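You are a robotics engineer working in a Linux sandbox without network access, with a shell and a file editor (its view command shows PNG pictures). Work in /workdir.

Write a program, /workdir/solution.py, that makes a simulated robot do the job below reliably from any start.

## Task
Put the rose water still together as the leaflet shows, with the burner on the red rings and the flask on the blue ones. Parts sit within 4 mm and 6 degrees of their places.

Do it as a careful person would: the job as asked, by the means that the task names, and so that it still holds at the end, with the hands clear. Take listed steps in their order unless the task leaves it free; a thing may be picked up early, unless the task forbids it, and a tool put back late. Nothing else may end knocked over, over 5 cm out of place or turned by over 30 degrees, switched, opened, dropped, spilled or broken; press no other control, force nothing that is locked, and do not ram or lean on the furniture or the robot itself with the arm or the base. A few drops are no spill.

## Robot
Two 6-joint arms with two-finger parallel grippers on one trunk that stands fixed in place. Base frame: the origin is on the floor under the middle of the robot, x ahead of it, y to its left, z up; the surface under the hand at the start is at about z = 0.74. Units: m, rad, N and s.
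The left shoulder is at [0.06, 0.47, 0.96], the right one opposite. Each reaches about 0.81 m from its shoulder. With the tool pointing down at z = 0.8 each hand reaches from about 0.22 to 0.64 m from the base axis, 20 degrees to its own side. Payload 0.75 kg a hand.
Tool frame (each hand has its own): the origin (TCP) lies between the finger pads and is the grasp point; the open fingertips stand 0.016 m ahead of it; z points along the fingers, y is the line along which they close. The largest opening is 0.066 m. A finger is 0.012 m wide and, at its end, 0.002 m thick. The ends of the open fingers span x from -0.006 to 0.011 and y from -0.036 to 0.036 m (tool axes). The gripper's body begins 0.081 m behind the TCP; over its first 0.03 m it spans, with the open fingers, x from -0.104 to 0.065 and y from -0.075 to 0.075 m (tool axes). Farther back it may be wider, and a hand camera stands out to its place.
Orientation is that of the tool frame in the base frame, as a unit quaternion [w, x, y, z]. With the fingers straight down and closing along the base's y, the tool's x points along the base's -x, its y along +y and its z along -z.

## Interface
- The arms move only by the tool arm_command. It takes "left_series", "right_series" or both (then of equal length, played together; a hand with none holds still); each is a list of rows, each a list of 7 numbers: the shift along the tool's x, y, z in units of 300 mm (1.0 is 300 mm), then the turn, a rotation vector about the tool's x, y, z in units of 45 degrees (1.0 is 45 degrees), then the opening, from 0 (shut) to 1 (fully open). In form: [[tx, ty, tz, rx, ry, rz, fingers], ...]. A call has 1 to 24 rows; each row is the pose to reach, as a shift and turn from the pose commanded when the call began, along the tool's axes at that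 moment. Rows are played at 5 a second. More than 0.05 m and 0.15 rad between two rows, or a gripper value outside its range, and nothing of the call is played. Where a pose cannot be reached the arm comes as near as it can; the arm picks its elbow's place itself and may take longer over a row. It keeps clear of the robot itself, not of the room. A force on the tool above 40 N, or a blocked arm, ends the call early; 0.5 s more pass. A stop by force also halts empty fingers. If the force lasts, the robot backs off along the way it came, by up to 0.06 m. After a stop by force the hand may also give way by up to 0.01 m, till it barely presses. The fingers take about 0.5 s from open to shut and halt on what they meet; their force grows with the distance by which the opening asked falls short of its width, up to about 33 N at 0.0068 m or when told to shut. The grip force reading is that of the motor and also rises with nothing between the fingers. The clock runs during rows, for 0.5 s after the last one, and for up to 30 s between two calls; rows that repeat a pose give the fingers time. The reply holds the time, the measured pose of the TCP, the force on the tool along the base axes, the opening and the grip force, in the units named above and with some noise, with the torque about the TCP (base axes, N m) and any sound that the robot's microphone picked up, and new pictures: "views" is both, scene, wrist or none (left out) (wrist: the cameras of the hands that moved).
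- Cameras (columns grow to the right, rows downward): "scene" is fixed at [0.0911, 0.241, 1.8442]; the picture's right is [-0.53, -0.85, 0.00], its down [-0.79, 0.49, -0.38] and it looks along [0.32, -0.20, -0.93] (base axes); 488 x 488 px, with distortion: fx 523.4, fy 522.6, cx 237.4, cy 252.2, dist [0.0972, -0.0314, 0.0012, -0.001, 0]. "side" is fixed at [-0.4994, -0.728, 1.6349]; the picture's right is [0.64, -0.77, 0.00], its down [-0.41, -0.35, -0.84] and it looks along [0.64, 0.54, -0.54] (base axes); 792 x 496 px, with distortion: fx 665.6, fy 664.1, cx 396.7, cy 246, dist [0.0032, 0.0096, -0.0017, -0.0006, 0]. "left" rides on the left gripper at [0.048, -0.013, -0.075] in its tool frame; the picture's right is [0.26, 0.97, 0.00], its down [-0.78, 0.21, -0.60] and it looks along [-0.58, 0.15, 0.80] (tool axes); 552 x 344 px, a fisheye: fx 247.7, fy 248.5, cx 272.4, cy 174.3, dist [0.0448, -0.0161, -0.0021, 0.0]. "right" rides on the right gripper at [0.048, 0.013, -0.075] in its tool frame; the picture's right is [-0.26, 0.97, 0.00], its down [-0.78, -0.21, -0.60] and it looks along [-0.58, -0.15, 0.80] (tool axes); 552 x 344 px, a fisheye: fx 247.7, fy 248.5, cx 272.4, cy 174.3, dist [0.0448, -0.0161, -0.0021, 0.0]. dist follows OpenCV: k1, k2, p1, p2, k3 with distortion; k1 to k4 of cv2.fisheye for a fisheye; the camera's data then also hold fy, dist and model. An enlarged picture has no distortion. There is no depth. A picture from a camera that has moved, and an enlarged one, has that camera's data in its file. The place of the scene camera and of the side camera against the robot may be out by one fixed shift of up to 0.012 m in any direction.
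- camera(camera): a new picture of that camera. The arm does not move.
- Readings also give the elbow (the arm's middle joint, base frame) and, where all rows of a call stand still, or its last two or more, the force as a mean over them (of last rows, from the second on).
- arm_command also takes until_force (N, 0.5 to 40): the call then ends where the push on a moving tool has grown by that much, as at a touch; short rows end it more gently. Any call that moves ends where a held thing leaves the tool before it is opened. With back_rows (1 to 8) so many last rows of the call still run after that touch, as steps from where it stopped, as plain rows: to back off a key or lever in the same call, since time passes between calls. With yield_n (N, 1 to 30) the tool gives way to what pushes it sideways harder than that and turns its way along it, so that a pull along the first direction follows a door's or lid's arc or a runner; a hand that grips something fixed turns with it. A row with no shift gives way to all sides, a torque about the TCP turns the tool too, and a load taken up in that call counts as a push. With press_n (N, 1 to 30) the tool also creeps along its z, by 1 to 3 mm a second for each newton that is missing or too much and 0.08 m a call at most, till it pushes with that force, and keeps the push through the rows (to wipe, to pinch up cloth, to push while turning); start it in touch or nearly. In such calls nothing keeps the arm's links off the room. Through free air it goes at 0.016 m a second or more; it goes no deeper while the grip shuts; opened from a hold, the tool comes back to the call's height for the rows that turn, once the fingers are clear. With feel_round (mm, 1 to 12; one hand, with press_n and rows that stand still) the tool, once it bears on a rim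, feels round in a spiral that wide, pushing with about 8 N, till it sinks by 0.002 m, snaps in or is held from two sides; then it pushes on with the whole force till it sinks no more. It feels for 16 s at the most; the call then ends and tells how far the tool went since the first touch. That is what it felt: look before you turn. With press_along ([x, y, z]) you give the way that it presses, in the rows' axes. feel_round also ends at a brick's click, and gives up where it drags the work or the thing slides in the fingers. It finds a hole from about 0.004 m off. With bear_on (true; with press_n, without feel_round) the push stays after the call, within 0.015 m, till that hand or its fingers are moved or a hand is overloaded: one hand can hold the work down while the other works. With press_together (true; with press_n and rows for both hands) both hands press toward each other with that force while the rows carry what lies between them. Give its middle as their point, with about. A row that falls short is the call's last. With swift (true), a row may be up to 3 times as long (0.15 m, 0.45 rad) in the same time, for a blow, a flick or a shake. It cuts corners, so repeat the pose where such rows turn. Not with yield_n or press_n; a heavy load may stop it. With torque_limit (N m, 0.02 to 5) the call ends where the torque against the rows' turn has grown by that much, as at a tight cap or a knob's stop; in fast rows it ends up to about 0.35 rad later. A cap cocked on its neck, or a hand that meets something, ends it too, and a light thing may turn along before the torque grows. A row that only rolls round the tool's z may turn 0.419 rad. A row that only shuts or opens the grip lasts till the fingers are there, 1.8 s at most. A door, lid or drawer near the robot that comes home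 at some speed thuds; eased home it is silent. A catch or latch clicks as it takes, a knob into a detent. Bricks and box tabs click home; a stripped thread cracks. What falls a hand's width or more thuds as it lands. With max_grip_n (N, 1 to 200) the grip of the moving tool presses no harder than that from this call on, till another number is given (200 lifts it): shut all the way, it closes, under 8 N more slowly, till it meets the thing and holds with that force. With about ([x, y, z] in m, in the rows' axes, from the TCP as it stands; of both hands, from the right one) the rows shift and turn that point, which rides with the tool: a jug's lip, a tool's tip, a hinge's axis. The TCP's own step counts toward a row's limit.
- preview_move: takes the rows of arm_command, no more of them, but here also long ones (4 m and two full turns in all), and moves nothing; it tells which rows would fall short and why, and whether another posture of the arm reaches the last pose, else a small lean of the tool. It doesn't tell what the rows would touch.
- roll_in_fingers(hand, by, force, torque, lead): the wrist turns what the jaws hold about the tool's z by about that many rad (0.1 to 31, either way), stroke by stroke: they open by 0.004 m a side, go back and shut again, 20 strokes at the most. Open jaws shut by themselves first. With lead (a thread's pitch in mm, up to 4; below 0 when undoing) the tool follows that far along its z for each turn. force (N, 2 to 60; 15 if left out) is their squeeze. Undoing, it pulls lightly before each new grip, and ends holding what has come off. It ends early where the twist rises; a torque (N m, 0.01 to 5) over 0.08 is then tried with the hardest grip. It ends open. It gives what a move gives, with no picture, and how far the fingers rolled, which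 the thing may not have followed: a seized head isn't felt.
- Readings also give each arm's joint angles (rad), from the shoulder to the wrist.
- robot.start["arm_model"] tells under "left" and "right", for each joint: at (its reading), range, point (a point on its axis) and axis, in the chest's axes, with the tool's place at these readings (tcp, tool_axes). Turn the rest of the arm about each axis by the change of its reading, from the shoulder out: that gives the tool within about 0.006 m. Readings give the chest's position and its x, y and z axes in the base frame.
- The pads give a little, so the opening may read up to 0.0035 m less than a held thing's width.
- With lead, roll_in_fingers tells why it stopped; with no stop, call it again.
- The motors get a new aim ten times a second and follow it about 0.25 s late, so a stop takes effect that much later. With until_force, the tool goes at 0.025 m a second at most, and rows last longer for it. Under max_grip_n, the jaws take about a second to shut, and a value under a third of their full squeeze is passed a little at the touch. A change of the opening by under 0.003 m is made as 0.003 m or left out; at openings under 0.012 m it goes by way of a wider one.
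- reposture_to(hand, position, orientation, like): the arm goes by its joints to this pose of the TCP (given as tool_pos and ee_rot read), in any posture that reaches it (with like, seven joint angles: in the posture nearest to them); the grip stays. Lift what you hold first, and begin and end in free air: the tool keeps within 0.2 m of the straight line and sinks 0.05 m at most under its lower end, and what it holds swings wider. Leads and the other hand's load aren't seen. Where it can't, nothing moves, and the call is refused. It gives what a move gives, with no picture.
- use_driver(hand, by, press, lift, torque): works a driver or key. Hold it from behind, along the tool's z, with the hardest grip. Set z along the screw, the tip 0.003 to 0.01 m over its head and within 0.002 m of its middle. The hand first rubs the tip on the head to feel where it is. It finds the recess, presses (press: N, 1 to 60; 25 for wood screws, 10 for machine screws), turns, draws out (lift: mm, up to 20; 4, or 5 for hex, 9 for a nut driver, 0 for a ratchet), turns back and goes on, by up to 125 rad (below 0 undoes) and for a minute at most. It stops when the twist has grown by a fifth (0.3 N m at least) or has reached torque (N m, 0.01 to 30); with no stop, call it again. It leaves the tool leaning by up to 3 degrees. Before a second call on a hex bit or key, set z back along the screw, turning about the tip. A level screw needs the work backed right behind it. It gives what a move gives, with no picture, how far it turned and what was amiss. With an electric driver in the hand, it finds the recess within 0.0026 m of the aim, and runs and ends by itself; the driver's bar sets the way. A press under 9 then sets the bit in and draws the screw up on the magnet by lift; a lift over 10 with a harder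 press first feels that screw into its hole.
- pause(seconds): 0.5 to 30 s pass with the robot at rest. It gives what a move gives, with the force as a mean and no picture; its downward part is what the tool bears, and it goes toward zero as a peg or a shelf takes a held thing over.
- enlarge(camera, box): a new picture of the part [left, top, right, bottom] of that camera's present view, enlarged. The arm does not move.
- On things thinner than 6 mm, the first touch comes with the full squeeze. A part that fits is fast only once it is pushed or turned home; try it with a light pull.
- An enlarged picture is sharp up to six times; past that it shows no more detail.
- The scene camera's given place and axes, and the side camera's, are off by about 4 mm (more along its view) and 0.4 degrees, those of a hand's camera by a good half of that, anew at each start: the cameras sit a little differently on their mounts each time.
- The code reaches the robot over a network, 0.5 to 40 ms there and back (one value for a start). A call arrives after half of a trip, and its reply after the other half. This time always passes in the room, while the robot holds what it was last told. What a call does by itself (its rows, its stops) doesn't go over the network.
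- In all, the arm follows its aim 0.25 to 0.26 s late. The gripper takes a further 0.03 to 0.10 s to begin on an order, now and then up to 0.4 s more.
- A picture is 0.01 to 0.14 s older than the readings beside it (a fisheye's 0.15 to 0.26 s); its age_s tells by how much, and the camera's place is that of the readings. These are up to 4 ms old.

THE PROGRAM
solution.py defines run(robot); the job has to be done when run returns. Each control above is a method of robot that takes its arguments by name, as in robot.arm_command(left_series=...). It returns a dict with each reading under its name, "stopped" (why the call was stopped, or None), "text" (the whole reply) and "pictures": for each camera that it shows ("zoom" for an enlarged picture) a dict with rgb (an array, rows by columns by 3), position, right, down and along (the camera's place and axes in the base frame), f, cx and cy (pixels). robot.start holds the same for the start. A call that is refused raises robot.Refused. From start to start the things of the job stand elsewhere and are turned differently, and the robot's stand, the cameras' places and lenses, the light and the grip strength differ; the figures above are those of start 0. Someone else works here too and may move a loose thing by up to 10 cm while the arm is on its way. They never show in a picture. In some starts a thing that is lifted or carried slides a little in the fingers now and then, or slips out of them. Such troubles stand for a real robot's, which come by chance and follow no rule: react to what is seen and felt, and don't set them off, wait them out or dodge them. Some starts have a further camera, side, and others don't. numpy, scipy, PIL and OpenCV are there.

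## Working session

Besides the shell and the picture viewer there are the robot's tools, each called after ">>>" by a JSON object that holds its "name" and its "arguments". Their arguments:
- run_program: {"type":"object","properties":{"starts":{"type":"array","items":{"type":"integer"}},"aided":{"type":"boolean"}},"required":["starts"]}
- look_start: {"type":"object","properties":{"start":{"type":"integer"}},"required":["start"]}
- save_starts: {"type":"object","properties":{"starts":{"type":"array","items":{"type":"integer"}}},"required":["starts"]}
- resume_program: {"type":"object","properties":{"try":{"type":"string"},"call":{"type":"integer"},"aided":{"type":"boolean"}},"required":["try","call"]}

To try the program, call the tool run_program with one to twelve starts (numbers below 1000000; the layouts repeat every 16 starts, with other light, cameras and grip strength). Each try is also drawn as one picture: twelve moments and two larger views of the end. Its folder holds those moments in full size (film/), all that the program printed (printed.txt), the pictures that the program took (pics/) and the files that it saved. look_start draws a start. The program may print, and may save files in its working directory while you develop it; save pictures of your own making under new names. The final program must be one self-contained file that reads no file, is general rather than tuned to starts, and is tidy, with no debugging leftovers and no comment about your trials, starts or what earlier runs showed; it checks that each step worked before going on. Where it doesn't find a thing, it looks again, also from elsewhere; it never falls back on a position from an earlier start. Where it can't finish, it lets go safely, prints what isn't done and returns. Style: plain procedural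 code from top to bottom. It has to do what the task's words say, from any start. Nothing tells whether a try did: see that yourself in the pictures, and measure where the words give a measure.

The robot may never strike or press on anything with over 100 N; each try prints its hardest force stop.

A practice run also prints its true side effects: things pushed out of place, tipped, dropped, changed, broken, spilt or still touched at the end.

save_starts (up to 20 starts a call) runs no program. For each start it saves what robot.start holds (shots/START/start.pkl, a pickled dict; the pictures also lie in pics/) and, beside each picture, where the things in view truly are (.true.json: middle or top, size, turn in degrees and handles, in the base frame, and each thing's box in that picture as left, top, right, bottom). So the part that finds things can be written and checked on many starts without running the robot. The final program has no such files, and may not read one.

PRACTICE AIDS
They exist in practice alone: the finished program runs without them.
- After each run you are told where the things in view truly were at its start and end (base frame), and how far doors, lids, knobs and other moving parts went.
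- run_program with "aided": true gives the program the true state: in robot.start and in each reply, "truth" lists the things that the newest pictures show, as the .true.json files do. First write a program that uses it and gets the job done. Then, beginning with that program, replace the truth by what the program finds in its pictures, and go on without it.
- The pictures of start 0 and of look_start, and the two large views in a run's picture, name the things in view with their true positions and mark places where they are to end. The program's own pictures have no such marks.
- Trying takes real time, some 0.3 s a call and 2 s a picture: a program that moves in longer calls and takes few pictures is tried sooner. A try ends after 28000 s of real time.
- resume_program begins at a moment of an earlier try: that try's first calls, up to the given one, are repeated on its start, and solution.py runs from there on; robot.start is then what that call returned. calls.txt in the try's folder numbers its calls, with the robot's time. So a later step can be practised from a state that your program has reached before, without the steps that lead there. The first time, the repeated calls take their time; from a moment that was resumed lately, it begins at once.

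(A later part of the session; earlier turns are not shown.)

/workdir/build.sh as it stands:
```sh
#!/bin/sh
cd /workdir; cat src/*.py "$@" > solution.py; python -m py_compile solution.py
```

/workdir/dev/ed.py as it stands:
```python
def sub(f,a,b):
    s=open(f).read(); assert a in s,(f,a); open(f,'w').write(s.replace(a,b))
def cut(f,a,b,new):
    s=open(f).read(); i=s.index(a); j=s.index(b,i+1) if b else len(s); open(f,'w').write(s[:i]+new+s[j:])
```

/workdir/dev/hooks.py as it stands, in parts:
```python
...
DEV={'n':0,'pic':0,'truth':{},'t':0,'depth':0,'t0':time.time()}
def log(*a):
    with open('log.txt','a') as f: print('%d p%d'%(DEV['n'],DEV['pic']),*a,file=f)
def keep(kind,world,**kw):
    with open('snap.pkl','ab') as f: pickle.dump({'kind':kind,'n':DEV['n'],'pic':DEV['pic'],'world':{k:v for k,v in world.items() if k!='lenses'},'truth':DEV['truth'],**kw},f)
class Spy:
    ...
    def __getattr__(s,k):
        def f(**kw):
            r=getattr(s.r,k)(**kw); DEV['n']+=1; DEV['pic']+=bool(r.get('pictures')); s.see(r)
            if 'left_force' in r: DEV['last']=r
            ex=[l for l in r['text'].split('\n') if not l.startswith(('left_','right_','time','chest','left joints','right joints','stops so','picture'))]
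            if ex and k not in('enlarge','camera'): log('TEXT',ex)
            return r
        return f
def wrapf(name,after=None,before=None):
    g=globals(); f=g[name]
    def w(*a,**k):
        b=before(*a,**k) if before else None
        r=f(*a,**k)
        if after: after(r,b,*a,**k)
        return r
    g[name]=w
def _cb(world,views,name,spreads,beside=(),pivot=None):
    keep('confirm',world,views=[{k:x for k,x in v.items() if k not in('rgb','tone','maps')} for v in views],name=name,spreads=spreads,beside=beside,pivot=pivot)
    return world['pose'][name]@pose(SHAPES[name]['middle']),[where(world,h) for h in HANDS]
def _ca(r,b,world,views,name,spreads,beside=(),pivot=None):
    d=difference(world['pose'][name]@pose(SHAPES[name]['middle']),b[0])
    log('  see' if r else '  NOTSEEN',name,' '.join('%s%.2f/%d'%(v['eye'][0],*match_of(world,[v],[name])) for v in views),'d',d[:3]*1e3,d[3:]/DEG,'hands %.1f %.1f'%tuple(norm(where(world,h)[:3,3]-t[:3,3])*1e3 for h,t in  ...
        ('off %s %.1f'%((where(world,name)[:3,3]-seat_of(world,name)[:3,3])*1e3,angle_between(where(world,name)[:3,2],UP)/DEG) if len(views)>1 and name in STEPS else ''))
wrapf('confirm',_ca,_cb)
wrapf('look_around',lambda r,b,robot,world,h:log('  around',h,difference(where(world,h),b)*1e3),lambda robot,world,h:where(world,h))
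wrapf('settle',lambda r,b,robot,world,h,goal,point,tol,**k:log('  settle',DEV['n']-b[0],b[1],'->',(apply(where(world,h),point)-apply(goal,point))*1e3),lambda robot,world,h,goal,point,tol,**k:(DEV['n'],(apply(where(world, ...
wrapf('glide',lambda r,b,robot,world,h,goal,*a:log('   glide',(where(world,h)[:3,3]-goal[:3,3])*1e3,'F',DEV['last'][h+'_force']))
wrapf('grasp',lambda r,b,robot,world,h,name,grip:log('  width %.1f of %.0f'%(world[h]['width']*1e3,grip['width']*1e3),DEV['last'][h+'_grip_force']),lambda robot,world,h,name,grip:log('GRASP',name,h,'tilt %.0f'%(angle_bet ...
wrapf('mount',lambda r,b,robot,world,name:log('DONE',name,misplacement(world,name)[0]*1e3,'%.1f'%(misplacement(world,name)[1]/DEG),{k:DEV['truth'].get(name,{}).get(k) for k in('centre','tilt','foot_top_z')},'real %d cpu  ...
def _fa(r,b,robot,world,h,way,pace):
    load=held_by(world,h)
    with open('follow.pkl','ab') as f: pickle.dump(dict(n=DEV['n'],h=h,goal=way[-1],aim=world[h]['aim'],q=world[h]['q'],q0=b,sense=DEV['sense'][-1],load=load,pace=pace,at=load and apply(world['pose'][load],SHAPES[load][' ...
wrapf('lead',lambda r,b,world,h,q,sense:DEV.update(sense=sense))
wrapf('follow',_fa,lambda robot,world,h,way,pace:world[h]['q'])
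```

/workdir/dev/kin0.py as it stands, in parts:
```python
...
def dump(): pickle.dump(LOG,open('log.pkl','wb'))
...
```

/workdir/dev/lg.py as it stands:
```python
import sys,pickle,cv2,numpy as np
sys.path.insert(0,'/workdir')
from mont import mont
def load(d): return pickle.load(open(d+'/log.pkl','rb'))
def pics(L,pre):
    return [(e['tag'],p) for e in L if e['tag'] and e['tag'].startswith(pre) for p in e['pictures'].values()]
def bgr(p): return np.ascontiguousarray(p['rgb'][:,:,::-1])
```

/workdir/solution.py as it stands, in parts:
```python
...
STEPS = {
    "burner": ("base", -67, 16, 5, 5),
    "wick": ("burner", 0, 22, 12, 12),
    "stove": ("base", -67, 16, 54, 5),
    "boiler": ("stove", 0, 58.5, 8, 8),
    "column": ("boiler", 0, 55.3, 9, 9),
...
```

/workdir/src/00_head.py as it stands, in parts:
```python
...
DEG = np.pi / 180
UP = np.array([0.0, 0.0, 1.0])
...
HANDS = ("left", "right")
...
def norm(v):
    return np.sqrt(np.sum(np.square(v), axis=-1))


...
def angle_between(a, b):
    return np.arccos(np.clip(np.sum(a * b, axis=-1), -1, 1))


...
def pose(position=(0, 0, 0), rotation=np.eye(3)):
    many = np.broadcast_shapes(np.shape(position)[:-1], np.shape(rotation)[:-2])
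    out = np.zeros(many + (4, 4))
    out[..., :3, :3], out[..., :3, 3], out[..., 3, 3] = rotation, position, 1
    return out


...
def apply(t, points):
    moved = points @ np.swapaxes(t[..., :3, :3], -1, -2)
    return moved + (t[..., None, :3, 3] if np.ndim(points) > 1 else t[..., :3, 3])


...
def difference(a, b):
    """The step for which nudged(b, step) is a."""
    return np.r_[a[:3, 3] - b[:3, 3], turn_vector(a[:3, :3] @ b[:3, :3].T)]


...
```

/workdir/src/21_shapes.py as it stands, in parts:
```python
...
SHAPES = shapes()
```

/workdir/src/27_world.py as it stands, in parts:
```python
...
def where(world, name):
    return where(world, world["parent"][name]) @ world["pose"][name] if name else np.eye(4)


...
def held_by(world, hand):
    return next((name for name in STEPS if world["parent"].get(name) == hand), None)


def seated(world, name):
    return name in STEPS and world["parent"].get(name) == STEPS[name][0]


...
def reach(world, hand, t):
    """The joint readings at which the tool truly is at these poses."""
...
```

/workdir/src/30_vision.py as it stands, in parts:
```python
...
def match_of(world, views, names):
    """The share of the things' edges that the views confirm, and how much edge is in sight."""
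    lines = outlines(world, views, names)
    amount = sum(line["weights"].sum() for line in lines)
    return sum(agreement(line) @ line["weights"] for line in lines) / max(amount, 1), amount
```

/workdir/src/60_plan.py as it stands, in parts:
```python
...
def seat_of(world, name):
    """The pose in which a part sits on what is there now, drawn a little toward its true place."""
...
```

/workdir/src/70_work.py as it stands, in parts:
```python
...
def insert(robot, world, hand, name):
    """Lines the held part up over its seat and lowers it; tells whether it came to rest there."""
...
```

```bash
cd /workdir && cat src/60_plan.py src/70_work.py src/80_run.py
```

```text
# ---------------------------------------------------------------- choosing a grip

STANDOFF = 0.04
LIFT = 0.03
EXTRA_MOVE = 3
# How far from its shoulder each hand works easily over the rings that it serves.
EASY_REACH = [("left", RED, 0.65), ("right", BLUE, 0.66), ("right", RED, 0.695)]


def opening_for(width):
    return min(WIDEST, width + 0.014)


@functools.cache
def grips_of(name):
    """All ways to hold a thing: tool poses in its frame, with the facts about each."""
    found = []
    spins = np.arange(24) * 15 * DEG
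    for kind, (height, radius, width, depth, penalty) in enumerate(GRIPS[name]):
        axes = GRIP_AXES[name][kind] if name in GRIP_AXES else np.eye(4)
        pad = np.array([3, 0, 16 - depth]) * MM
        shut, wide = (hand_balls(w) for w in ((width + (6 if radius else 3)) * MM, opening_for(width * MM)))
        balls = np.vstack([shut] + [wide - [0, 0, way, -MM] for way in (0, 0.01, 0.025)])
        for step in range(-24, 24):
            tools = (axes @ pose(rotation=about(2, spins))
                     @ pose((0, radius * MM, height * MM), about(1, np.pi - step * 7.5 * DEG)) @ pose(-pad))
            sides = [tools] + [tools @ pose((0, -2 * radius * MM, 0))] * bool(radius)
            for side, tools in enumerate(sides):
                points = apply(tools, balls[:, :3])
                gaps = distance(SHAPES[name], points.reshape(-1, 3)).reshape(len(spins), -1) - balls[:, 3]
                for i in np.flatnonzero(gaps.min(axis=1) > -0.3 * MM):
                    family = ((2 * kind + side) * 48 + step + 24) * 24 + i % (24 // WAYS_ROUND.get(name, 24))
                    found.append((tools[i], pad, width * MM, penalty, family))
    return dict(zip(("tool", "pad", "width", "penalty", "family"), map(np.array, zip(*found))))


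def awkwardness(world, hand, tools, opening, names, rise):
    """A cost for working at each tool pose, from where the hand backs off or rises; inf: no way."""
    q = reach(world, hand, np.stack([tools, backed(tools, STANDOFF / 2), backed(tools, STANDOFF),
                                     shifted(tools, rise * UP)]))
    room, gap = leeway(q).min(axis=0), np.full(len(tools), 0.025)
    for postures in q:
        fine = (room > 0) & (gap > MM)
        if fine.any():
            gap[fine] = np.minimum(gap[fine], arm_gap(world, hand, postures[fine], opening, names))
    lean = angle_between(-tools[:, 2, :3], np.array([np.sin(12 * DEG), 0, np.cos(12 * DEG)]))
    cost = (0.15 / (np.abs(room) + 0.04) + 0.006 / (np.abs(gap) + MM) + 2 * lean ** 2
            + 0.25 * np.abs(q[0, :, 3]) + 0.1 * np.abs(q[0, :, 5]))
    return np.where((room > 0) & (gap > MM), cost, np.inf)


def grip_costs(world, hand, name, t, rise):
    """The cost of each of a thing's grips, were the thing at the pose t."""
    grips = grips_of(name)
    costs = grips["penalty"] / 2
    for width in np.unique(grips["width"]):
        some = grips["width"] == width
        costs[some] += awkwardness(world, hand, t @ grips["tool"][some], opening_for(width),
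                                   things(world, name), rise)
    return costs


def by_family(name, costs):
    """For each grip, the least cost among those that differ from it only by the part's symmetry."""
    families = grips_of(name)["family"]
    least = np.full(families.max() + 1, np.inf)
    np.minimum.at(least, families, costs)
    return least[families]


def place_of(name):
    """Where a part belongs, in the frame of the base."""
    if name == "base":
        return np.zeros(3)
    host, x, z = STEPS[name][:3]
    return place_of(host) + np.array([x, 0, z]) * MM


def seat_of(world, name):
    """The pose in which a part sits on what is there now, drawn a little toward its true place."""
    host, x, z = STEPS[name][:3]
    base = where(world, "base")
    if name == "pipe":
        tall, low = (apply(where(world, part), SHAPES[part]["hull"][:, 2].max() * UP)
                     for part in ("dome", "coil"))
        height = where(world, "dome")[2, 3] + z * MM
        return pose([*(tall + low)[:2] / 2, height], about(2, heading(low - tall)))
    tight = STEPS[name][4] * MM * UP
    point = apply(where(world, host), np.array([x, 0, z]) * MM + tight) - tight
    pull = (apply(base, place_of(name)) - point) * [1, 1, 0]
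    return pose(point + unit(pull) * min(norm(pull), 0.4 * MM), about(2, heading(base[:3, 0])))


def note_seat(world, name):
    """Takes a part as seated if it is seen to sit true, and else as loose; tells which."""
    t, seat, centre = where(world, name), seat_of(world, name), SHAPES[name]["middle"]
    miss = apply(t, centre) - apply(seat, centre)
    true = norm(miss) < 3.8 * MM and miss[2] < 3 * MM and angle_between(t[:3, 2], UP) < 4.5 * DEG
    if true != seated(world, name):
        attach(world, name, STEPS[name][0] if true else None, (0.5 * MM, 0.5 * DEG))
    return true


def free_spots(world, name):
    """The roomiest level places for a part on the left, in the middle and on the right."""
    radius = SHAPES[name]["radius"]
    spots = np.mgrid[0.08:0.32:0.01, -0.4:0.45:0.01, 0:1].reshape(3, -1).T + [world["edge"], 0, 0]
    heights = np.array([ground(world, spots + about(2, angle) @ [radius, 0, 0])
                        for angle in np.arange(12) * 30 * DEG])
    spots[:, 2] = heights[0]
    spots = spots[(np.ptp(heights, axis=0) == 0) & (heights[0] < TABLE + 0.012)]
    skins = np.vstack([apply(where(world, thing), SHAPES[thing]["skin"]) for thing in things(world, name)])
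    room = KDTree(skins[skins[:, 2] > TABLE + 0.012, :2]).query(spots[:, :2])[0] - radius
    spots, room = spots[room > 5 * MM], np.minimum(room[room > 5 * MM], 0.05)
    if not len(spots):
        raise Trouble(f"there is no room for the {name}")
    return spots[np.unique([np.argmax(room - 0.15 * norm(spots[:, :2] - [world["edge"] + 0.19, y]))
                            for y in (-0.25, 0, 0.3)])]


def resting_poses(world, name):
    """Poses in which a part could be put down for a while, and a cost for those that may topple."""
    poses, costs, steady = [], [], resting_tilts(name, 25)
    for spot in free_spots(world, name):
        for tilt in np.union1d(steady, [0]):
            for yaw in np.arange(12 if name == "pipe" or np.sin(tilt) > 0.1 else 1) * 30 * DEG:
                t = pose(spot, about(2, yaw) @ about(0, tilt)) @ pose(-SHAPES[name]["middle"])
                poses.append(shifted(t, -hover(world, name, t) * UP))
                costs.append(0 if tilt in steady else 2 * EXTRA_MOVE)
    return np.array(poses), np.array(costs)


def taking_costs(world, name, rise):
    """The costs (hands by grips) of taking a thing where it is; ways tried before cost more."""
    t = where(world, name)
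    costs = np.array([grip_costs(world, hand, name, t, rise) for hand in HANDS])
    for rotation in world["tried"][name]:
        alike = np.sum((t @ grips_of(name)["tool"])[:, :3, :3] * rotation, axis=(1, 2)) - 3
        costs += np.exp(5 * alike)
    return costs


def leaving_costs(world, name, t, rise):
    return np.array([by_family(name, grip_costs(world, hand, name, t, rise)) for hand in HANDS])


def cheapest(name, costs):
    """The hand and the grip with the least of the costs (hands by grips)."""
    if not np.isfinite(costs.min()):
        raise Trouble(f"there is no way to take the {name}")
    hand, i = np.unravel_index(costs.argmin(), costs.shape)
    return HANDS[hand], {key: column[i] for key, column in grips_of(name).items()}


def plan_move(world, name, aside):
    """The hand, grip and goal (None: the seat) for the next move of a part to its seat, or aside.

    Where no grip serves well at both ends, the part is put down once or twice on the way.
    """
    here = taking_costs(world, name, LIFT)
    there = np.inf if aside else leaving_costs(world, name, seat_of(world, name), STEPS[name][3] * MM + 0.015)
    if (here + there).min() < 2 * EXTRA_MOVE:
        return *cheapest(name, here + there), None
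    rests, risks = resting_poses(world, name)
    resting = np.array([leaving_costs(world, name, t, LIFT) for t in rests])
    if aside:
        onward = risks + angle_between(rests[:, :3, 2], UP)
    else:
        onward = risks + EXTRA_MOVE + (resting + there).min(axis=(1, 2))
        further = (resting + onward[:, None, None]).min(axis=0)
        onward = risks + EXTRA_MOVE + (resting + np.minimum(there, further)).min(axis=(1, 2))
    options = np.array([here + there, *(here + resting + onward[:, None, None])])
    best = options.min(axis=(1, 2)).argmin()
    return *cheapest(name, options[best]), [None, *rests][best]


def in_the_way(world, name):
    """A later part that has to be put aside before this one can be seated, if there is one."""
    skin = apply(seat_of(world, name), SHAPES[name]["skin"])
    sweep = np.vstack([skin + rise * MM * UP for rise in range(0, STEPS[name][3] + 60, 15)])
    later = [part for part in list(STEPS)[list(STEPS).index(name) + 1:] if part in world["pose"]]
    found = [part for part in later if clearance(world, sweep, 0, [part]) < 4 * MM]
    piled = [part for part in later if set(lineage(world, part)) & {name, *found}]
    return piled[-1] if piled else None


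def overreach(world, t):
    """By how much the rings of a base at the pose t are beyond the easy reach of the hands."""
    return sum(max(0, norm((apply(t, [x * MM, 0, 0]) - where(world, f"{hand} link 0")[:3, 3])[:2]) - most)
               for hand, x, most in EASY_REACH)


def plan_drag(world):
    """The hand, grip and shift that best slide the base into reach by a ring; None if it is fine."""
    base, skin, others = where(world, "base"), SHAPES["base"]["skin"], things(world, "base")
    if overreach(world, base) < 0.025:
        return None
    margin = min(0.015, clearance(world, apply(base, skin), 0, others) - MM)
    costs, best, least = taking_costs(world, "base", LIFT), None, overreach(world, base) - 0.01
    for axes, (_, _, width, *_) in zip(GRIP_AXES["base"], GRIPS["base"]):
        ring_costs = np.where(grips_of("base")["width"] == width * MM, costs, np.inf)
        for direction in about(2, np.arange(24) * 15 * DEG)[:, :, 0]:
            t = base
            for length in np.arange(1, 25) * 5 * MM:
                ring = (base @ axes)[:3, 3] + length * direction
                trail = (ring - apply(t, -1.4 * axes[:3, 3])) * axes[0, 3]
                t = pose(ring, about(2, heading(trail))) @ inverse(axes)
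                points = np.vstack([apply(t, skin), apply(base, skin) + length * direction])
                if min(clearance(world, points, 0, others), points[:, 0].min() - world["edge"]) < margin:
                    break
                cost = overreach(world, t) + 0.15 * length + 0.003 * ring_costs.min()
                if cost < least:
                    best, least = (*cheapest("base", ring_costs), length * direction), cost
    return best


# ---------------------------------------------------------------- picking and placing

def check_hold(robot, world, hand, name, cameras):
    """Measures how a part sits in the fingers."""
    grip = world[hand]["grip"]
    if world[hand]["width"] < grip["width"] / 2 - 3 * MM:
        raise Trouble(f"the {name} is not in the fingers")
    if not sight(robot, world, name, cameras, IN_HAND, grip["pad"]):
        raise Trouble(f"the {name} is not seen in the fingers")


def approach(robot, world, hand, name, grip):
    """Comes up to a thing and looks at it closely; tells whether it lies as the grip needs."""
    if norm((middle(world, name) - watch_place(other(hand)))[:2]) < 0.22:
        park(robot, world, other(hand))
    else:
        watch(robot, world, other(hand))
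    planned, opening = where(world, name) @ grip["tool"], opening_for(grip["width"])
    travel(robot, world, hand, backed(planned, STANDOFF), opening)
    look_around(robot, world, hand)
    if not examine(robot, world, name, [hand]):
        lose(world, name)
    world["lost"].discard(name)
    tool = where(world, name) @ grip["tool"]
    change = difference(backed(tool, STANDOFF), where(world, hand))
    cost = awkwardness(world, hand, tool[None], opening, things(world, name), 0)[0]
    return norm(change[:3]) < 0.02 and norm(change[3:]) < 12 * DEG and cost < 3 * EXTRA_MOVE


def grasp(robot, world, hand, name, grip):
    """Moves in from close by, looking once more on the way, and shuts the fingers on a thing."""
    world[hand]["grip"] = grip
    world["tried"][name].append((where(world, name) @ grip["tool"])[:3, :3])
    settle(robot, world, hand, backed(where(world, name) @ grip["tool"], 0.02), grip["pad"], 4 * MM)
    if not sight(robot, world, name, [hand], AT_REST):
        lose(world, name)
    goal = shifted(where(world, name) @ grip["tool"], -3 * MM * UP * (name == "base"))
    settle(robot, world, hand, goal, grip["pad"], 4 * MM if name == "base" else 1.6 * MM)
    set_fingers(robot, world, hand, grip["width"] + 3 * MM)
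    set_fingers(robot, world, hand, 0)
    if abs(world[hand]["width"] - grip["width"]) > 7 * MM:
        raise Trouble(f"the fingers did not shut on the {name}")


def lift(robot, world, hand, name):
    """Raises the held part just clear of what is round it."""
    rises = np.array([LIFT, 0.02, 0.012, 0.06, 0.09])
    skin = apply(where(world, name), SHAPES[name]["skin"])
    gaps = clearance(world, skin + rises[:, None, None] * UP, 0, things(world))
    glide(robot, world, hand, shifted(where(world, hand), rises[np.argmax(gaps > 7 * MM)] * UP), 0.008)
    check_hold(robot, world, hand, name, [hand])


def spin_costs(world, hand, name, goal, rise):
    """The turns about its own axis with which the held part could come to goal, and their costs."""
    count = WAYS_ROUND.get(name, 48)
    spins = pose(rotation=about(2, np.arange(count) * 2 * np.pi / count))
    return spins, awkwardness(world, hand, goal @ spins @ inverse(world["pose"][name]),
                              opening_for(world[hand]["width"]), things(world), rise)


def open_hand(robot, world, hand):
    """Opens the fingers gently and backs them off."""
    width = world[hand]["width"]
    set_fingers(robot, world, hand, width + 5 * MM)
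    set_fingers(robot, world, hand, opening_for(width + MM))
    glide(robot, world, hand, backed(where(world, hand), STANDOFF), 0.008)


def set_down(robot, world, hand, name, goals, risks):
    """Puts the held part down in the easiest of these poses."""
    options = [spin_costs(world, hand, name, goal, LIFT) for goal in goals]
    costs = np.array([cost + risk for (_, cost), risk in zip(options, risks)])
    if not np.isfinite(costs.min()):
        raise Trouble(f"the {name} cannot be put down as it is held")
    i, j = np.unravel_index(costs.argmin(), costs.shape)
    goal, pad = goals[i] @ options[i][0][j], world[hand]["grip"]["pad"]
    travel(robot, world, hand, shifted(goal, LIFT * UP) @ inverse(world["pose"][name]))
    look_around(robot, world, hand)
    sight(robot, world, name, [hand], IN_HAND, pad)
    for height in (8 * MM, -2 * MM):
        glide(robot, world, hand, shifted(goal, height * UP) @ inverse(world["pose"][name]), 0.004)
    attach(world, name, None, (MM, 1.5 * DEG))
    open_hand(robot, world, hand)
    if not examine(robot, world, name, [hand]):
        lose(world, name)


def insert(robot, world, hand, name):
    """Lines the held part up over its seat and lowers it; tells whether it came to rest there."""
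    clear, tight = np.array(STEPS[name][3:]) * MM
    cameras = [hand, other(hand)]
    spins, costs = spin_costs(world, hand, name, seat_of(world, name), clear + 0.012)
    if not np.isfinite(costs.min()):
        raise Trouble(f"the {name} cannot be seated as it is held")

    def tool_for(height):
        return shifted(seat_of(world, name), height * UP) @ spins[costs.argmin()] @ inverse(world["pose"][name])

    def height_now():
        return where(world, name)[2, 3] - seat_of(world, name)[2, 3]

    def line_up(height, tolerance):
        settle(robot, world, hand, tool_for(height), world["pose"][name][:3, 3], (tolerance, tolerance, 6 * MM))

    travel(robot, world, hand, tool_for(clear + 0.015))
    watch(robot, world, other(hand))
    check_hold(robot, world, hand, name, cameras)
    for host in [STEPS[name][0]] + ["coil"] * (name == "pipe"):
        if not any(sight(robot, world, host, [camera], AT_REST) for camera in cameras[::-1]):
            lose(world, host)
    for height in np.arange(clear + 0.005, tight + 0.012, -0.02):
        line_up(height, 3 * MM)
    for _ in range(4):
        glide(robot, world, hand, tool_for(tight + 7 * MM))
        check_hold(robot, world, hand, name, cameras)
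        line_up(tight + 3 * MM, 1.3 * MM)
        for height in [*np.arange(tight - 5 * MM, 2 * MM, -0.012), -MM]:
            glide(robot, world, hand, tool_for(height), 0.004)
            if height_now() > max(height, 0) + 3.5 * MM:
                break
        check_hold(robot, world, hand, name, cameras)
        if height_now() < 2.5 * MM:
            return True
    glide(robot, world, hand, tool_for(clear + 0.015))
    return False


def move(robot, world, name, aside):
    """Takes a part one move on: to its seat, to a place where it can be gripped anew, or aside."""
    for _ in range(4):
        hand, grip, goal = plan_move(world, name, aside)
        if approach(robot, world, hand, name, grip):
            break
    else:
        raise Trouble(f"the {name} cannot be approached")
    grasp(robot, world, hand, name, grip)
    attach(world, name, hand, (MM, 1.5 * DEG))
    lift(robot, world, hand, name)
    if goal is not None:
        set_down(robot, world, hand, name, [goal], [0])
        return
    if not any(insert(robot, world, hand, name) for _ in range(2)):
        raise Trouble(f"the {name} does not go in")
    attach(world, name, None, (MM, 1.5 * DEG))
    open_hand(robot, world, hand)
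    if not sight(robot, world, name, [hand, other(hand)], AT_REST):
        lose(world, name)
    note_seat(world, name)


def drag_base(robot, world, hand, grip, shift):
    """Slides the base by one of its rings; the soft arm is led on until the hand has got there."""
    if not approach(robot, world, hand, "base", grip):
        return
    grasp(robot, world, hand, "base", grip)
    world["lost"].add("base")
    goal = where(world, hand)[:3, 3] + shift
    for _ in range(10):
        miss = (goal - where(world, hand)[:3, 3]) * [1, 1, 0]
        if norm(miss) < 5 * MM or world[hand]["width"] < grip["width"] - 0.01:
            break
        steps = np.outer(np.linspace(0.2, 1, 5), unit(miss) * min(norm(miss), 0.025))
        play(robot, world, hand, joints_for(hand, shifted(tool_at(hand, world[hand]["aim"]), steps)))
    q = world[hand]["q"]
    play(robot, world, hand, np.linspace(world[hand]["aim"], q + lead(world, hand, q, 0), 6))
    open_hand(robot, world, hand)


# ---------------------------------------------------------------- the whole job

MOST_TRIES = 16
MOST_DRAGS = 3


def free_hand(robot, world, hand):
    """After a mishap: puts down what a hand still holds, opens it and raises it."""
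    take_reading(world, hand, robot.pause(seconds=1))
    name, arm = held_by(world, hand), world[hand]
    if name and (arm["width"] > 4 * MM or sight(robot, world, name, [hand], IN_HAND, arm["grip"]["pad"])):
        with contextlib.suppress(Trouble):
            lift(robot, world, hand, name)
        set_down(robot, world, hand, name, *resting_poses(world, name))
    elif name:
        del world["pose"][name], world["parent"][name]
        world["lost"].add(name)
    elif not arm["opening"]:
        open_hand(robot, world, hand)
    if arm_gap(world, hand, arm["q"], WIDEST, things(world)) < 0.02:
        withdraw(robot, world, hand)


def advance(robot, world, name):
    """Makes the next move toward seating a part."""
    for needed in ("base", name):
        if needed not in world["pose"]:
            lose(world, needed)
    drag = not riders(world, "base") and len(world["tried"]["base"]) < MOST_DRAGS and plan_drag(world)
    if drag:
        drag_base(robot, world, *drag)
    else:
        blocker = in_the_way(world, name)
        move(robot, world, blocker or name, aside=bool(blocker))


def inspect(robot, world):
    """Looks the finished still over from both sides; tells whether its outer parts still sit true."""
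    for hand in HANDS:
        watch(robot, world, hand)
    for name in ("funnel", "pipe", "thermometer"):
        if not any(sight(robot, world, name, hands, AT_REST) for hands in (HANDS, HANDS[::-1])):
            lose(world, name)
    return all(note_seat(world, name) for name in ("funnel", "pipe", "thermometer"))


def run(robot):
    world = new_world(robot.start)
    tries, unsure, checked = collections.Counter(), True, False
    while not checked:
        name = next((name for name in STEPS if not seated(world, name)), None)
        tries[name] += 1
        if tries[name] > MOST_TRIES:
            break
        try:
            if unsure:
                for hand in HANDS:
                    free_hand(robot, world, hand)
                survey(robot, world)
                unsure = False
            elif name:
                advance(robot, world, name)
                unsure = bool(world["lost"])
            else:
                checked = inspect(robot, world)
        except (Trouble, robot.Refused) as trouble:
            print(f"Looking again, as {trouble}.")
            unsure = True
    for step in (free_hand, park):
        for hand in HANDS:
            try:
                step(robot, world, hand)
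            except (Trouble, robot.Refused) as trouble:
                print(f"The {hand} hand is not clear, as {trouble}.")
    left_out = [name for name in STEPS if not seated(world, name)]
    if left_out:
        print("Not done; these parts are not in place:", ", ".join(left_out))
    else:
        print("The still is put together" + ("." if checked else ", but the last look did not confirm it."))
```

```bash
cd /workdir && cat dev/t23.py dev/sn.py dev/vz.py; cat dev/t15.py; ls runs/021_start14 runs/019_start14
```

```text
from vz import *
def world_of(f):
    V,W,T=pickle.load(open(f,'rb')); w,C,m=pickle.load(open(f[:-7]+'world.pkl','rb')); w['tried']=collections.defaultdict(list)
    for h in HANDS: w[h]=dict(q=joints_for(h,where(w,h)),opening=WIDEST,width=WIDEST)
    return w
def reaches(w): return '(%.2f %.2f %.2f)'%tuple(norm((apply(where(w,'base'),np.array([x*MM,0,0]))-SHOULDER[h])[:2]) for h,x,_ in EASY_REACH)
def one(f):
    w=world_of(f); o='L%d'%(int(f.split('start')[1].split('/')[0])%16)+reaches(w); t0=time.time()
    for _ in range(3):
        d=plan_drag(w)
        if not d: break
        h,g,s=d; b=where(w,'base'); ax=GRIP_AXES['base'][int(g['width']<.05)]; ring=(b@ax)[:3,3]+s
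        w['pose']['base']=pose(ring,about(2,heading((ring-apply(b,-1.4*ax[:3,3]))*ax[0,3])))@inverse(ax)
        o+=' drag %s %s lean %.0f %s%s'%(h[0],'RB'[int(g['width']<.05)],angle_between(-g['tool'][:3,2],UP)/DEG,(s[:2]*1e3).round(),reaches(w))
    for name in STEPS:
        try:
            for _ in range(4):
                h,g,goal=plan_move(w,name,False); t=where(w,name)@g['tool']; lean=angle_between(-t[:3,2],UP)/DEG; th=angle_between(-g['tool'][:3,2],UP)/DEG
                if goal is not None or _ or max(lean,th)>46: o+=' %s:%s w%.0f lean%.0f th%.0f'%(name[:4],h[0],g['width']*1e3,lean,th)
                if goal is None: break
                o+='>%s t%.0f'%(goal[:2,3],angle_between(goal[:3,2],UP)/DEG); set_frame(w,name,goal)
        except Trouble as e: o+=' !!'+str(e)
        set_frame(w,name,seat_of(w,name)); note_seat(w,name)
    return o+' t%.0f'%(time.time()-t0)
if __name__=='__main__':
    import multiprocessing as mp
    print({k:((resting_tilts(k,25)/DEG).round().tolist(),(lying_tilts(k)/DEG).round().tolist()) for k in STEPS})
    for o in mp.Pool(2).map(one,sorted(glob.glob('runs/02[01]*/top.pkl')),1): print(o)
from vz import *
import json
def snaps(d):
    out=[]
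    with open(d+'/snap.pkl','rb') as f:
        while True:
            try: out.append(pickle.load(f)); out[-1]['dir']=d
            except EOFError: return out
@functools.cache
def picfiles(d): return sorted([f for f in glob.glob(d+'/pics/*.png') if not os.path.basename(f).startswith('000_')],key=lambda f:int(os.path.basename(f).split('_')[0]))
def views_of(s):
    return [view_of({**v,'rgb':cv2.imread(picfiles(s['dir'])[v['pic']-1])[:,:,::-1]},v['eye'].split()[0]) for v in s['views']]
def wcopy(s): return {**s['world'],**snapshot(s['world'])}
def show(s,size=400,force=True):
    w=wcopy(s); V=views_of(s)
    if not confirm(w,V,s['name'],s['spreads'],s['beside'],s['pivot']) and force:
        loosen(w,s['name'],s['spreads'][0],s['pivot']); fit(w,V,[s['name'],*s['beside']])
    ims=[]
    for v in V:
        im=draw(w,v,[s['name'],*s['beside']],crop=False,size=size); cv2.putText(im,'%s %d %s %.2f'%(s['dir'][5:],s['n'],s['name'],match_of(w,[v],[s['name']])[0]),(3,14),0,.45,(0,255,255)); ims.append(im)
    return ims
if __name__=='__main__':
    ims=[]
    for a in sys.argv[3:]:
        r,st,ns=a.split(':'); S=snaps('runs/%03d_start%s'%(int(r),st))
        for n in ns.split(','): ims+=show([s for s in S if s['kind']=='confirm' and s['n']<=int(n)][-1],int(sys.argv[2]))
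    mont(ims,int(sys.argv[1]),out='v/a.png')
import sys,glob,pickle,time,os
os.environ.setdefault('OPENBLAS_NUM_THREADS','1')
sys.path.insert(0,'/workdir'); sys.path.insert(0,'/workdir/dev')
from lg import *
for f in sorted(glob.glob('/workdir/src/*.py')): exec(compile(open(f).read(),f,'exec'))
np.set_printoptions(precision=2,suppress=True,linewidth=200)
NM={'still base':'base','spirit burner':'burner','wick holder':'wick','stove ring':'stove','copper boiler':'boiler','brass column':'column','petal basket':'basket','onion dome':'dome','blue flask':'flask','small funnel':'funnel','tripod':'tripod','cooling bucket':'bucket','cooling coil':'coil','swan neck pipe':'pipe','thermometer':'thermometer','cooler board':'cooler board','boiler board':'boiler board'}
def W0(): return {'pose':{},'parent':{},'slot':{},'cov':np.zeros((0,0))}
def draw(world,view,names,scale=2,crop=True,pad=15,size=None,gamma=.75):
    im=(255*(bgr(view)/255.)**gamma).astype(np.uint8)
    lines=outlines(world,[view],names)
    x0=y0=0
    if crop and lines:
        px=np.vstack([l['pixels'] for l in lines]); x0,y0=np.maximum(px.min(0)-pad,0).astype(int); x1,y1=(px.max(0)+pad).astype(int)
        im=im[y0:y1,x0:x1]
    if size: scale=size/max(im.shape[:2])
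    im=cv2.resize(im,None,fx=scale,fy=scale,interpolation=cv2.INTER_CUBIC)
    for l in lines:
        for p,a in zip(l['pixels'],agreement(l)):
            q=((p-[x0,y0]+.5)*scale-.5)
            cv2.circle(im,tuple((q*16).round().astype(int)),14,(0,255,0) if a>.4 else (255,0,255),-1,cv2.LINE_AA,4)
    return im
def truth_of(L):
    T={}
    for e in L[::-1]:
        for t in e.get('truth') or []: T[NM.get(t['name'],t['name'])]=t
    return T
def put_truth(w,T,names=None):
    for k,t in T.items():
        if k in SHAPES and (names is None or k in names):
            R=about(2,t['yaw']*DEG); set_frame(w,k,pose(t['centre']-R@SHAPES[k]['middle'],R),(.0004,.0004,.0004,.003+t['tilt']*DEG,.003+t['tilt']*DEG,.006))
def rectify(view,eye,O,U,V,ur,vr,s,grid=5,gamma=.75):
    us=ur[0]+(np.arange(int((ur[1]-ur[0])*s))+.0)/s; vs=vr[1]-(np.arange(int((vr[1]-vr[0])*s))+.0)/s
    uu,vv=np.meshgrid(us,vs)
    m=np.float32(project(view,apply(inverse(eye),O+uu.reshape(-1,1)*MM*U+vv.reshape(-1,1)*MM*V))).reshape(*uu.shape,2)
    im=cv2.remap(bgr(view),m,None,cv2.INTER_CUBIC); im=(255*(im/255.)**gamma).astype(np.uint8); ov=im.copy()
    for u in range(-300,300,grid):
        x=int(round((u-ur[0])*s)); y=int(round((vr[1]-u)*s)); c=(255,255,0) if u%(2*grid) else (0,255,0)
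        cv2.line(ov,(x,0),(x,9999),c,1); cv2.line(ov,(0,y),(9999,y),c,1)
    im=cv2.addWeighted(im,.7,ov,.3,0)
    for u in range(-300,300,grid*2):
        cv2.putText(im,str(u),(int((u-ur[0])*s)-8,10),0,.38,(0,0,255)); cv2.putText(im,str(u),(0,int((vr[1]-u)*s)+3),0,.38,(0,0,255))
    return im
def side_rect(w,v,k,size=460,ur=None,vr=None):
    t=where(w,k); eye=where(w,v['eye']); U=unit(np.cross(t[:3,2],eye[:3,3]-t[:3,3]))
    B=SHAPES[k]['balls']/MM; hh=max(B[:,2].max()/2,B[:,0].max())+6; c=B[:,2].max()/2
    ur=ur or (-hh,hh); vr=vr or (c-hh,c+hh)
    im=rectify(v,eye,t[:3,3],U,t[:3,2],ur,vr,size/(ur[1]-ur[0]))
    P=outline(w,v,k)['points']; n=np.cross(U,t[:3,2]); d=P-eye[:3,3]; Q=eye[:3,3]+d*(((t[:3,3]-eye[:3,3])@n)/(d@n))[:,None]-t[:3,3]; sc=size/(ur[1]-ur[0])
    for q in Q/MM: cv2.circle(im,(int((q@U-ur[0])*sc*16),int((vr[1]-q@t[:3,2])*sc*16)),14,(255,0,255),-1,cv2.LINE_AA,4)
    cv2.putText(im,'%s el%d'%(k,90-angle_between(t[:3,2],unit(eye[:3,3]-middle(w,k)))/DEG),(30,im.shape[0]-5),0,.45,(255,255,255))
    return im
from vz import *
_r=refine; R=[]; FEAT=[]
def refine(*a): R.append(_r(*a)); return R[-1]
def centre(k,t): c=apply(t,SHAPES[k]['hull']); return (c.min(0)+c.max(0))/2
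def one(f):
    V,W,T=pickle.load(open(f,'rb')); w=W['scene']; v=view_of(V['scene'],'scene top'); t0=time.time(); o=f[14:17]; S={}; C={}
    for k in [*FIXTURES,*COLOURS]:
        if k=='base': read_colours(w,v); [explain(w,v,n) for n in FIXTURES]
        R.clear(); FEAT.clear(); s,t=detect(w,v,k); set_frame(w,k,t); C[k]=(list(R),list(FEAT))
        if k in COLOURS: explain(w,v,k)
        s2=max([r[0] for r in R if norm(apply(r[1],SHAPES[k]['middle'])-middle(w,k))>.012 or r[1][:3,2]@t[:3,2]<.8]+[0]); S[k]=(s,s2)
    E={k:(centre(k,where(w,k))-T[k]['centre'])*1e3 for k in S if k in T}; m=np.median(list(E.values()),0); o+=' edge %.3f off %s'%(w['edge'],m.round())
    for k,e in E.items():
        e=e-m; t=where(w,k); tt=T[k]; tl=angle_between(t[:3,2],UP)/DEG; ye=wrap((heading(t[:3,0])-tt['yaw']*DEG)*WAYS_ROUND.get(k,1))/DEG/WAYS_ROUND.get(k,1)
        if norm(e)>7 or abs(tl-tt['tilt'])>7 or (k in (*WAYS_ROUND,*FIXTURES) and abs(ye)>4): o+=' | %s %.2f e%s tilt %.0f/%d y%.0f'%(k,S[k][0],e.round(),tl,tt['tilt'],ye)
    pickle.dump((w,C,m),open(f[:-7]+'world.pkl','wb'))
    return o+' t%.0f'%(time.time()-t0),S
import vz; vz.refine=refine; vz.FEAT=FEAT
if __name__=='__main__':
    import multiprocessing as mp
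    A=mp.Pool(2).map(one,[f for f in sorted(glob.glob('runs/*/top.pkl')) if len(sys.argv)<2 or any('start%s/'%a in f for a in sys.argv[1:])],1)
    for o,S in A: print(o)
    for k in S: x=np.array([a[1][k] for a in A]); print('%s %.2f/%.2f (2nd %.2f, gap %.2f);'%(k,x[:,0].min(),x[:,0].mean(),x[:,1].max(),(x[:,0]-x[:,1]).min()),end=' ')
runs/019_start14:
calls.txt
film
film.png
follow.pkl
log.txt
pics
printed.txt
snap.pkl
solution.py

runs/021_start14:
calls.txt
film
film.png
follow.pkl
pics
printed.txt
solution.py
top.pkl
world.pkl
```

```bash
cd /workdir && python - <<'E'
import sys; sys.path.insert(0,'dev')
from ed import *
cut('dev/hooks.py','def wrapf(',None,'''def wrapf(name,after=None,before=None):
    g=globals(); f=g[name]
    def w(*a,**k):
        b=before(*a,**k) if before else None
        try: r=f(*a,**k)
        except Trouble as e:
            if not getattr(e,'told',0): e.told=1; log('TROUBLE in',name,e)
            raise
        if after: after(r,b,*a,**k)
        return r
    g[name]=w
def _err(world,name):
    t=DEV['truth'].get(name)
    if not t or 'centre' not in t or name not in world['pose']: return ''
    c=apply(where(world,name),SHAPES[name]['hull']); return 'err %s tilt %.0f/%.0f'%(((c.min(0)+c.max(0))/2-t['centre'])*1e3,angle_between(where(world,name)[:3,2],UP)/DEG,t.get('tilt',-1))
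def _cb(world,views,name,spreads,beside=(),pivot=None,guesses=()):
    if views and 'top' not in views[0]['eye']: keep('confirm',world,views=[{k:x for k,x in v.items() if k not in('rgb','tone','maps')} for v in views],name=name,spreads=spreads,beside=beside,pivot=pivot,guesses=guesses)
    return world['pose'][name]@pose(SHAPES[name]['middle']),[where(world,h) for h in HANDS]
def _ca(r,b,world,views,name,spreads,beside=(),pivot=None,guesses=()):
    d=difference(world['pose'][name]@pose(SHAPES[name]['middle']),b[0])
    log('  see' if r else '  NOTSEEN',name,' '.join('%s%.2f/%d'%(v['eye'][0],*match_of(world,[v],[name])) for v in views),'d',d[:3]*1e3,d[3:]/DEG,'hands %.1f %.1f'%tuple(norm(where(world,h)[:3,3]-t[:3,3])*1e3 for h,t in zip(HANDS,b[1])),
        ('off %s %.1f'%((where(world,name)[:3,3]-seat_of(world,name)[:3,3])*1e3,angle_between(where(world,name)[:3,2],UP)/DEG) if len(views)>1 and name in STEPS and all(k in world['pose'] for k in (STEPS[name][0],'coil','base')) else ''),_err(world,name))
wrapf('confirm',_ca,_cb)
wrapf('look_around',lambda r,b,robot,world,h:log('  around',h,difference(where(world,h),b)*1e3),lambda robot,world,h:where(world,h))
wrapf('settle',lambda r,b,robot,world,h,goal,point,tol,**k:log('  settle',DEV['n']-b[0],b[1],'->',(apply(where(world,h),point)-apply(goal,point))*1e3),lambda robot,world,h,goal,point,tol,**k:(DEV['n'],(apply(where(world,h),point)-apply(goal,point))*1e3))
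wrapf('glide',lambda r,b,robot,world,h,goal,*a:log('   glide',(where(world,h)[:3,3]-goal[:3,3])*1e3,'F',DEV['last'][h+'_force']))
wrapf('grasp',lambda r,b,robot,world,h,name,grip:log('  width %.1f of %.0f'%(world[h]['width']*1e3,grip['width']*1e3),DEV['last'][h+'_grip_force']),lambda robot,world,h,name,grip:log('GRASP',name,h,'tilt %.0f'%(angle_between(-grip['tool'][:3,2],UP)/DEG*np.sign(-grip['tool'][2,0])),'w',grip['width'],'q',reach(world,h,where(world,name)@grip['tool'])))
wrapf('advance',lambda r,b,robot,world,name:log('DONE' if seated(world,name) else 'MOVED',name,_err(world,name),'lost',world['lost'] or '','real %d cpu %d'%(time.time()-DEV['t0'],time.process_time())),lambda robot,world,name:keep('advance',world,name=name))
wrapf('plan_move',lambda r,b,world,name,aside:log(' PLAN',name,'aside'*aside,r[0],'w%.0f lean %.0f'%(r[1]['width']*1e3,angle_between(-(where(world,name)@r[1]['tool'])[:3,2],UP)/DEG),'' if r[2] is None else 'rest %s tilt %.0f'%(r[2][:3,3]*1e3,angle_between(r[2][:3,2],UP)/DEG)),lambda world,name,aside:keep('plan',world,name=name,aside=aside))
wrapf('drag_base',lambda r,b,robot,world,h,*a:log(' dragged',(where(world,h)[:3,3])*1e3),lambda robot,world,h,grip,*a:log('DRAG',h,grip['width'],[np.round(x*1e3) for x in a]))
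wrapf('detect',lambda r,b,world,view,name:log('  detect',view['eye'],name,'%.2f'%r[0],apply(r[1],SHAPES[name]['middle'])*1e3,'tilt %.0f'%(angle_between(r[1][:3,2],UP)/DEG)))
wrapf('survey',lambda r,b,robot,world:(log('SURVEYED lost',world['lost'],'seated',[k for k in STEPS if seated(world,k)],'cpu %d'%time.process_time()),keep('survey',world)),lambda robot,world:log('SURVEY lost',world['lost'] if world['surveys'] else 'all'))
wrapf('route',None,lambda world,h,goal,opening:keep('route',world,h=h,goal=goal,opening=opening))
for _k in('approach','lift','set_down','insert','free_hand','inspect','park','withdraw','open_hand'): wrapf(_k,None,lambda robot,world,*a,_k=_k:log(' '+_k,*[x for x in a if isinstance(x,str)]))
for _k in('play','check_hold','lose'): wrapf(_k)
def _fa(r,b,robot,world,h,way,pace):
    load=held_by(world,h)
    with open('follow.pkl','ab') as f: pickle.dump(dict(n=DEV['n'],h=h,goal=way[-1],aim=world[h]['aim'],q=world[h]['q'],q0=b,sense=DEV['sense'][-1],load=load,pace=pace,at=load and apply(world['pose'][load],SHAPES[load]['middle']),F=DEV['last'][h+'_force']),f)
wrapf('lead',lambda r,b,world,h,q,sense:DEV.update(sense=sense))
wrapf('follow',_fa,lambda robot,world,h,way,pace:world[h]['q'])
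_run=run
def run(robot):
    try: _run(Spy(robot))
    except Exception: log(traceback.format_exc()); print(traceback.format_exc()[-600:])
    print('calls',DEV['n'],'real %d cpu %d'%(time.time()-DEV['t0'],time.process_time()))
''')
sub('dev/hooks.py',"            r=getattr(s.r,k)(**kw);","            if DEV['n']>LIMIT: raise RuntimeError('call limit')\n            r=getattr(s.r,k)(**kw);")
sub('dev/hooks.py',"DEV={","LIMIT=1100\nDEV={")
sub('dev/sn.py',"s['pivot']) and force","s['pivot'],s.get('guesses',())) and force")
E
./build.sh dev/hooks.py; du -sh runs; df -h /workdir | tail -1
```

```text
2.1G	runs
/dev/vda        252G  4.2G   77G   6% /
```

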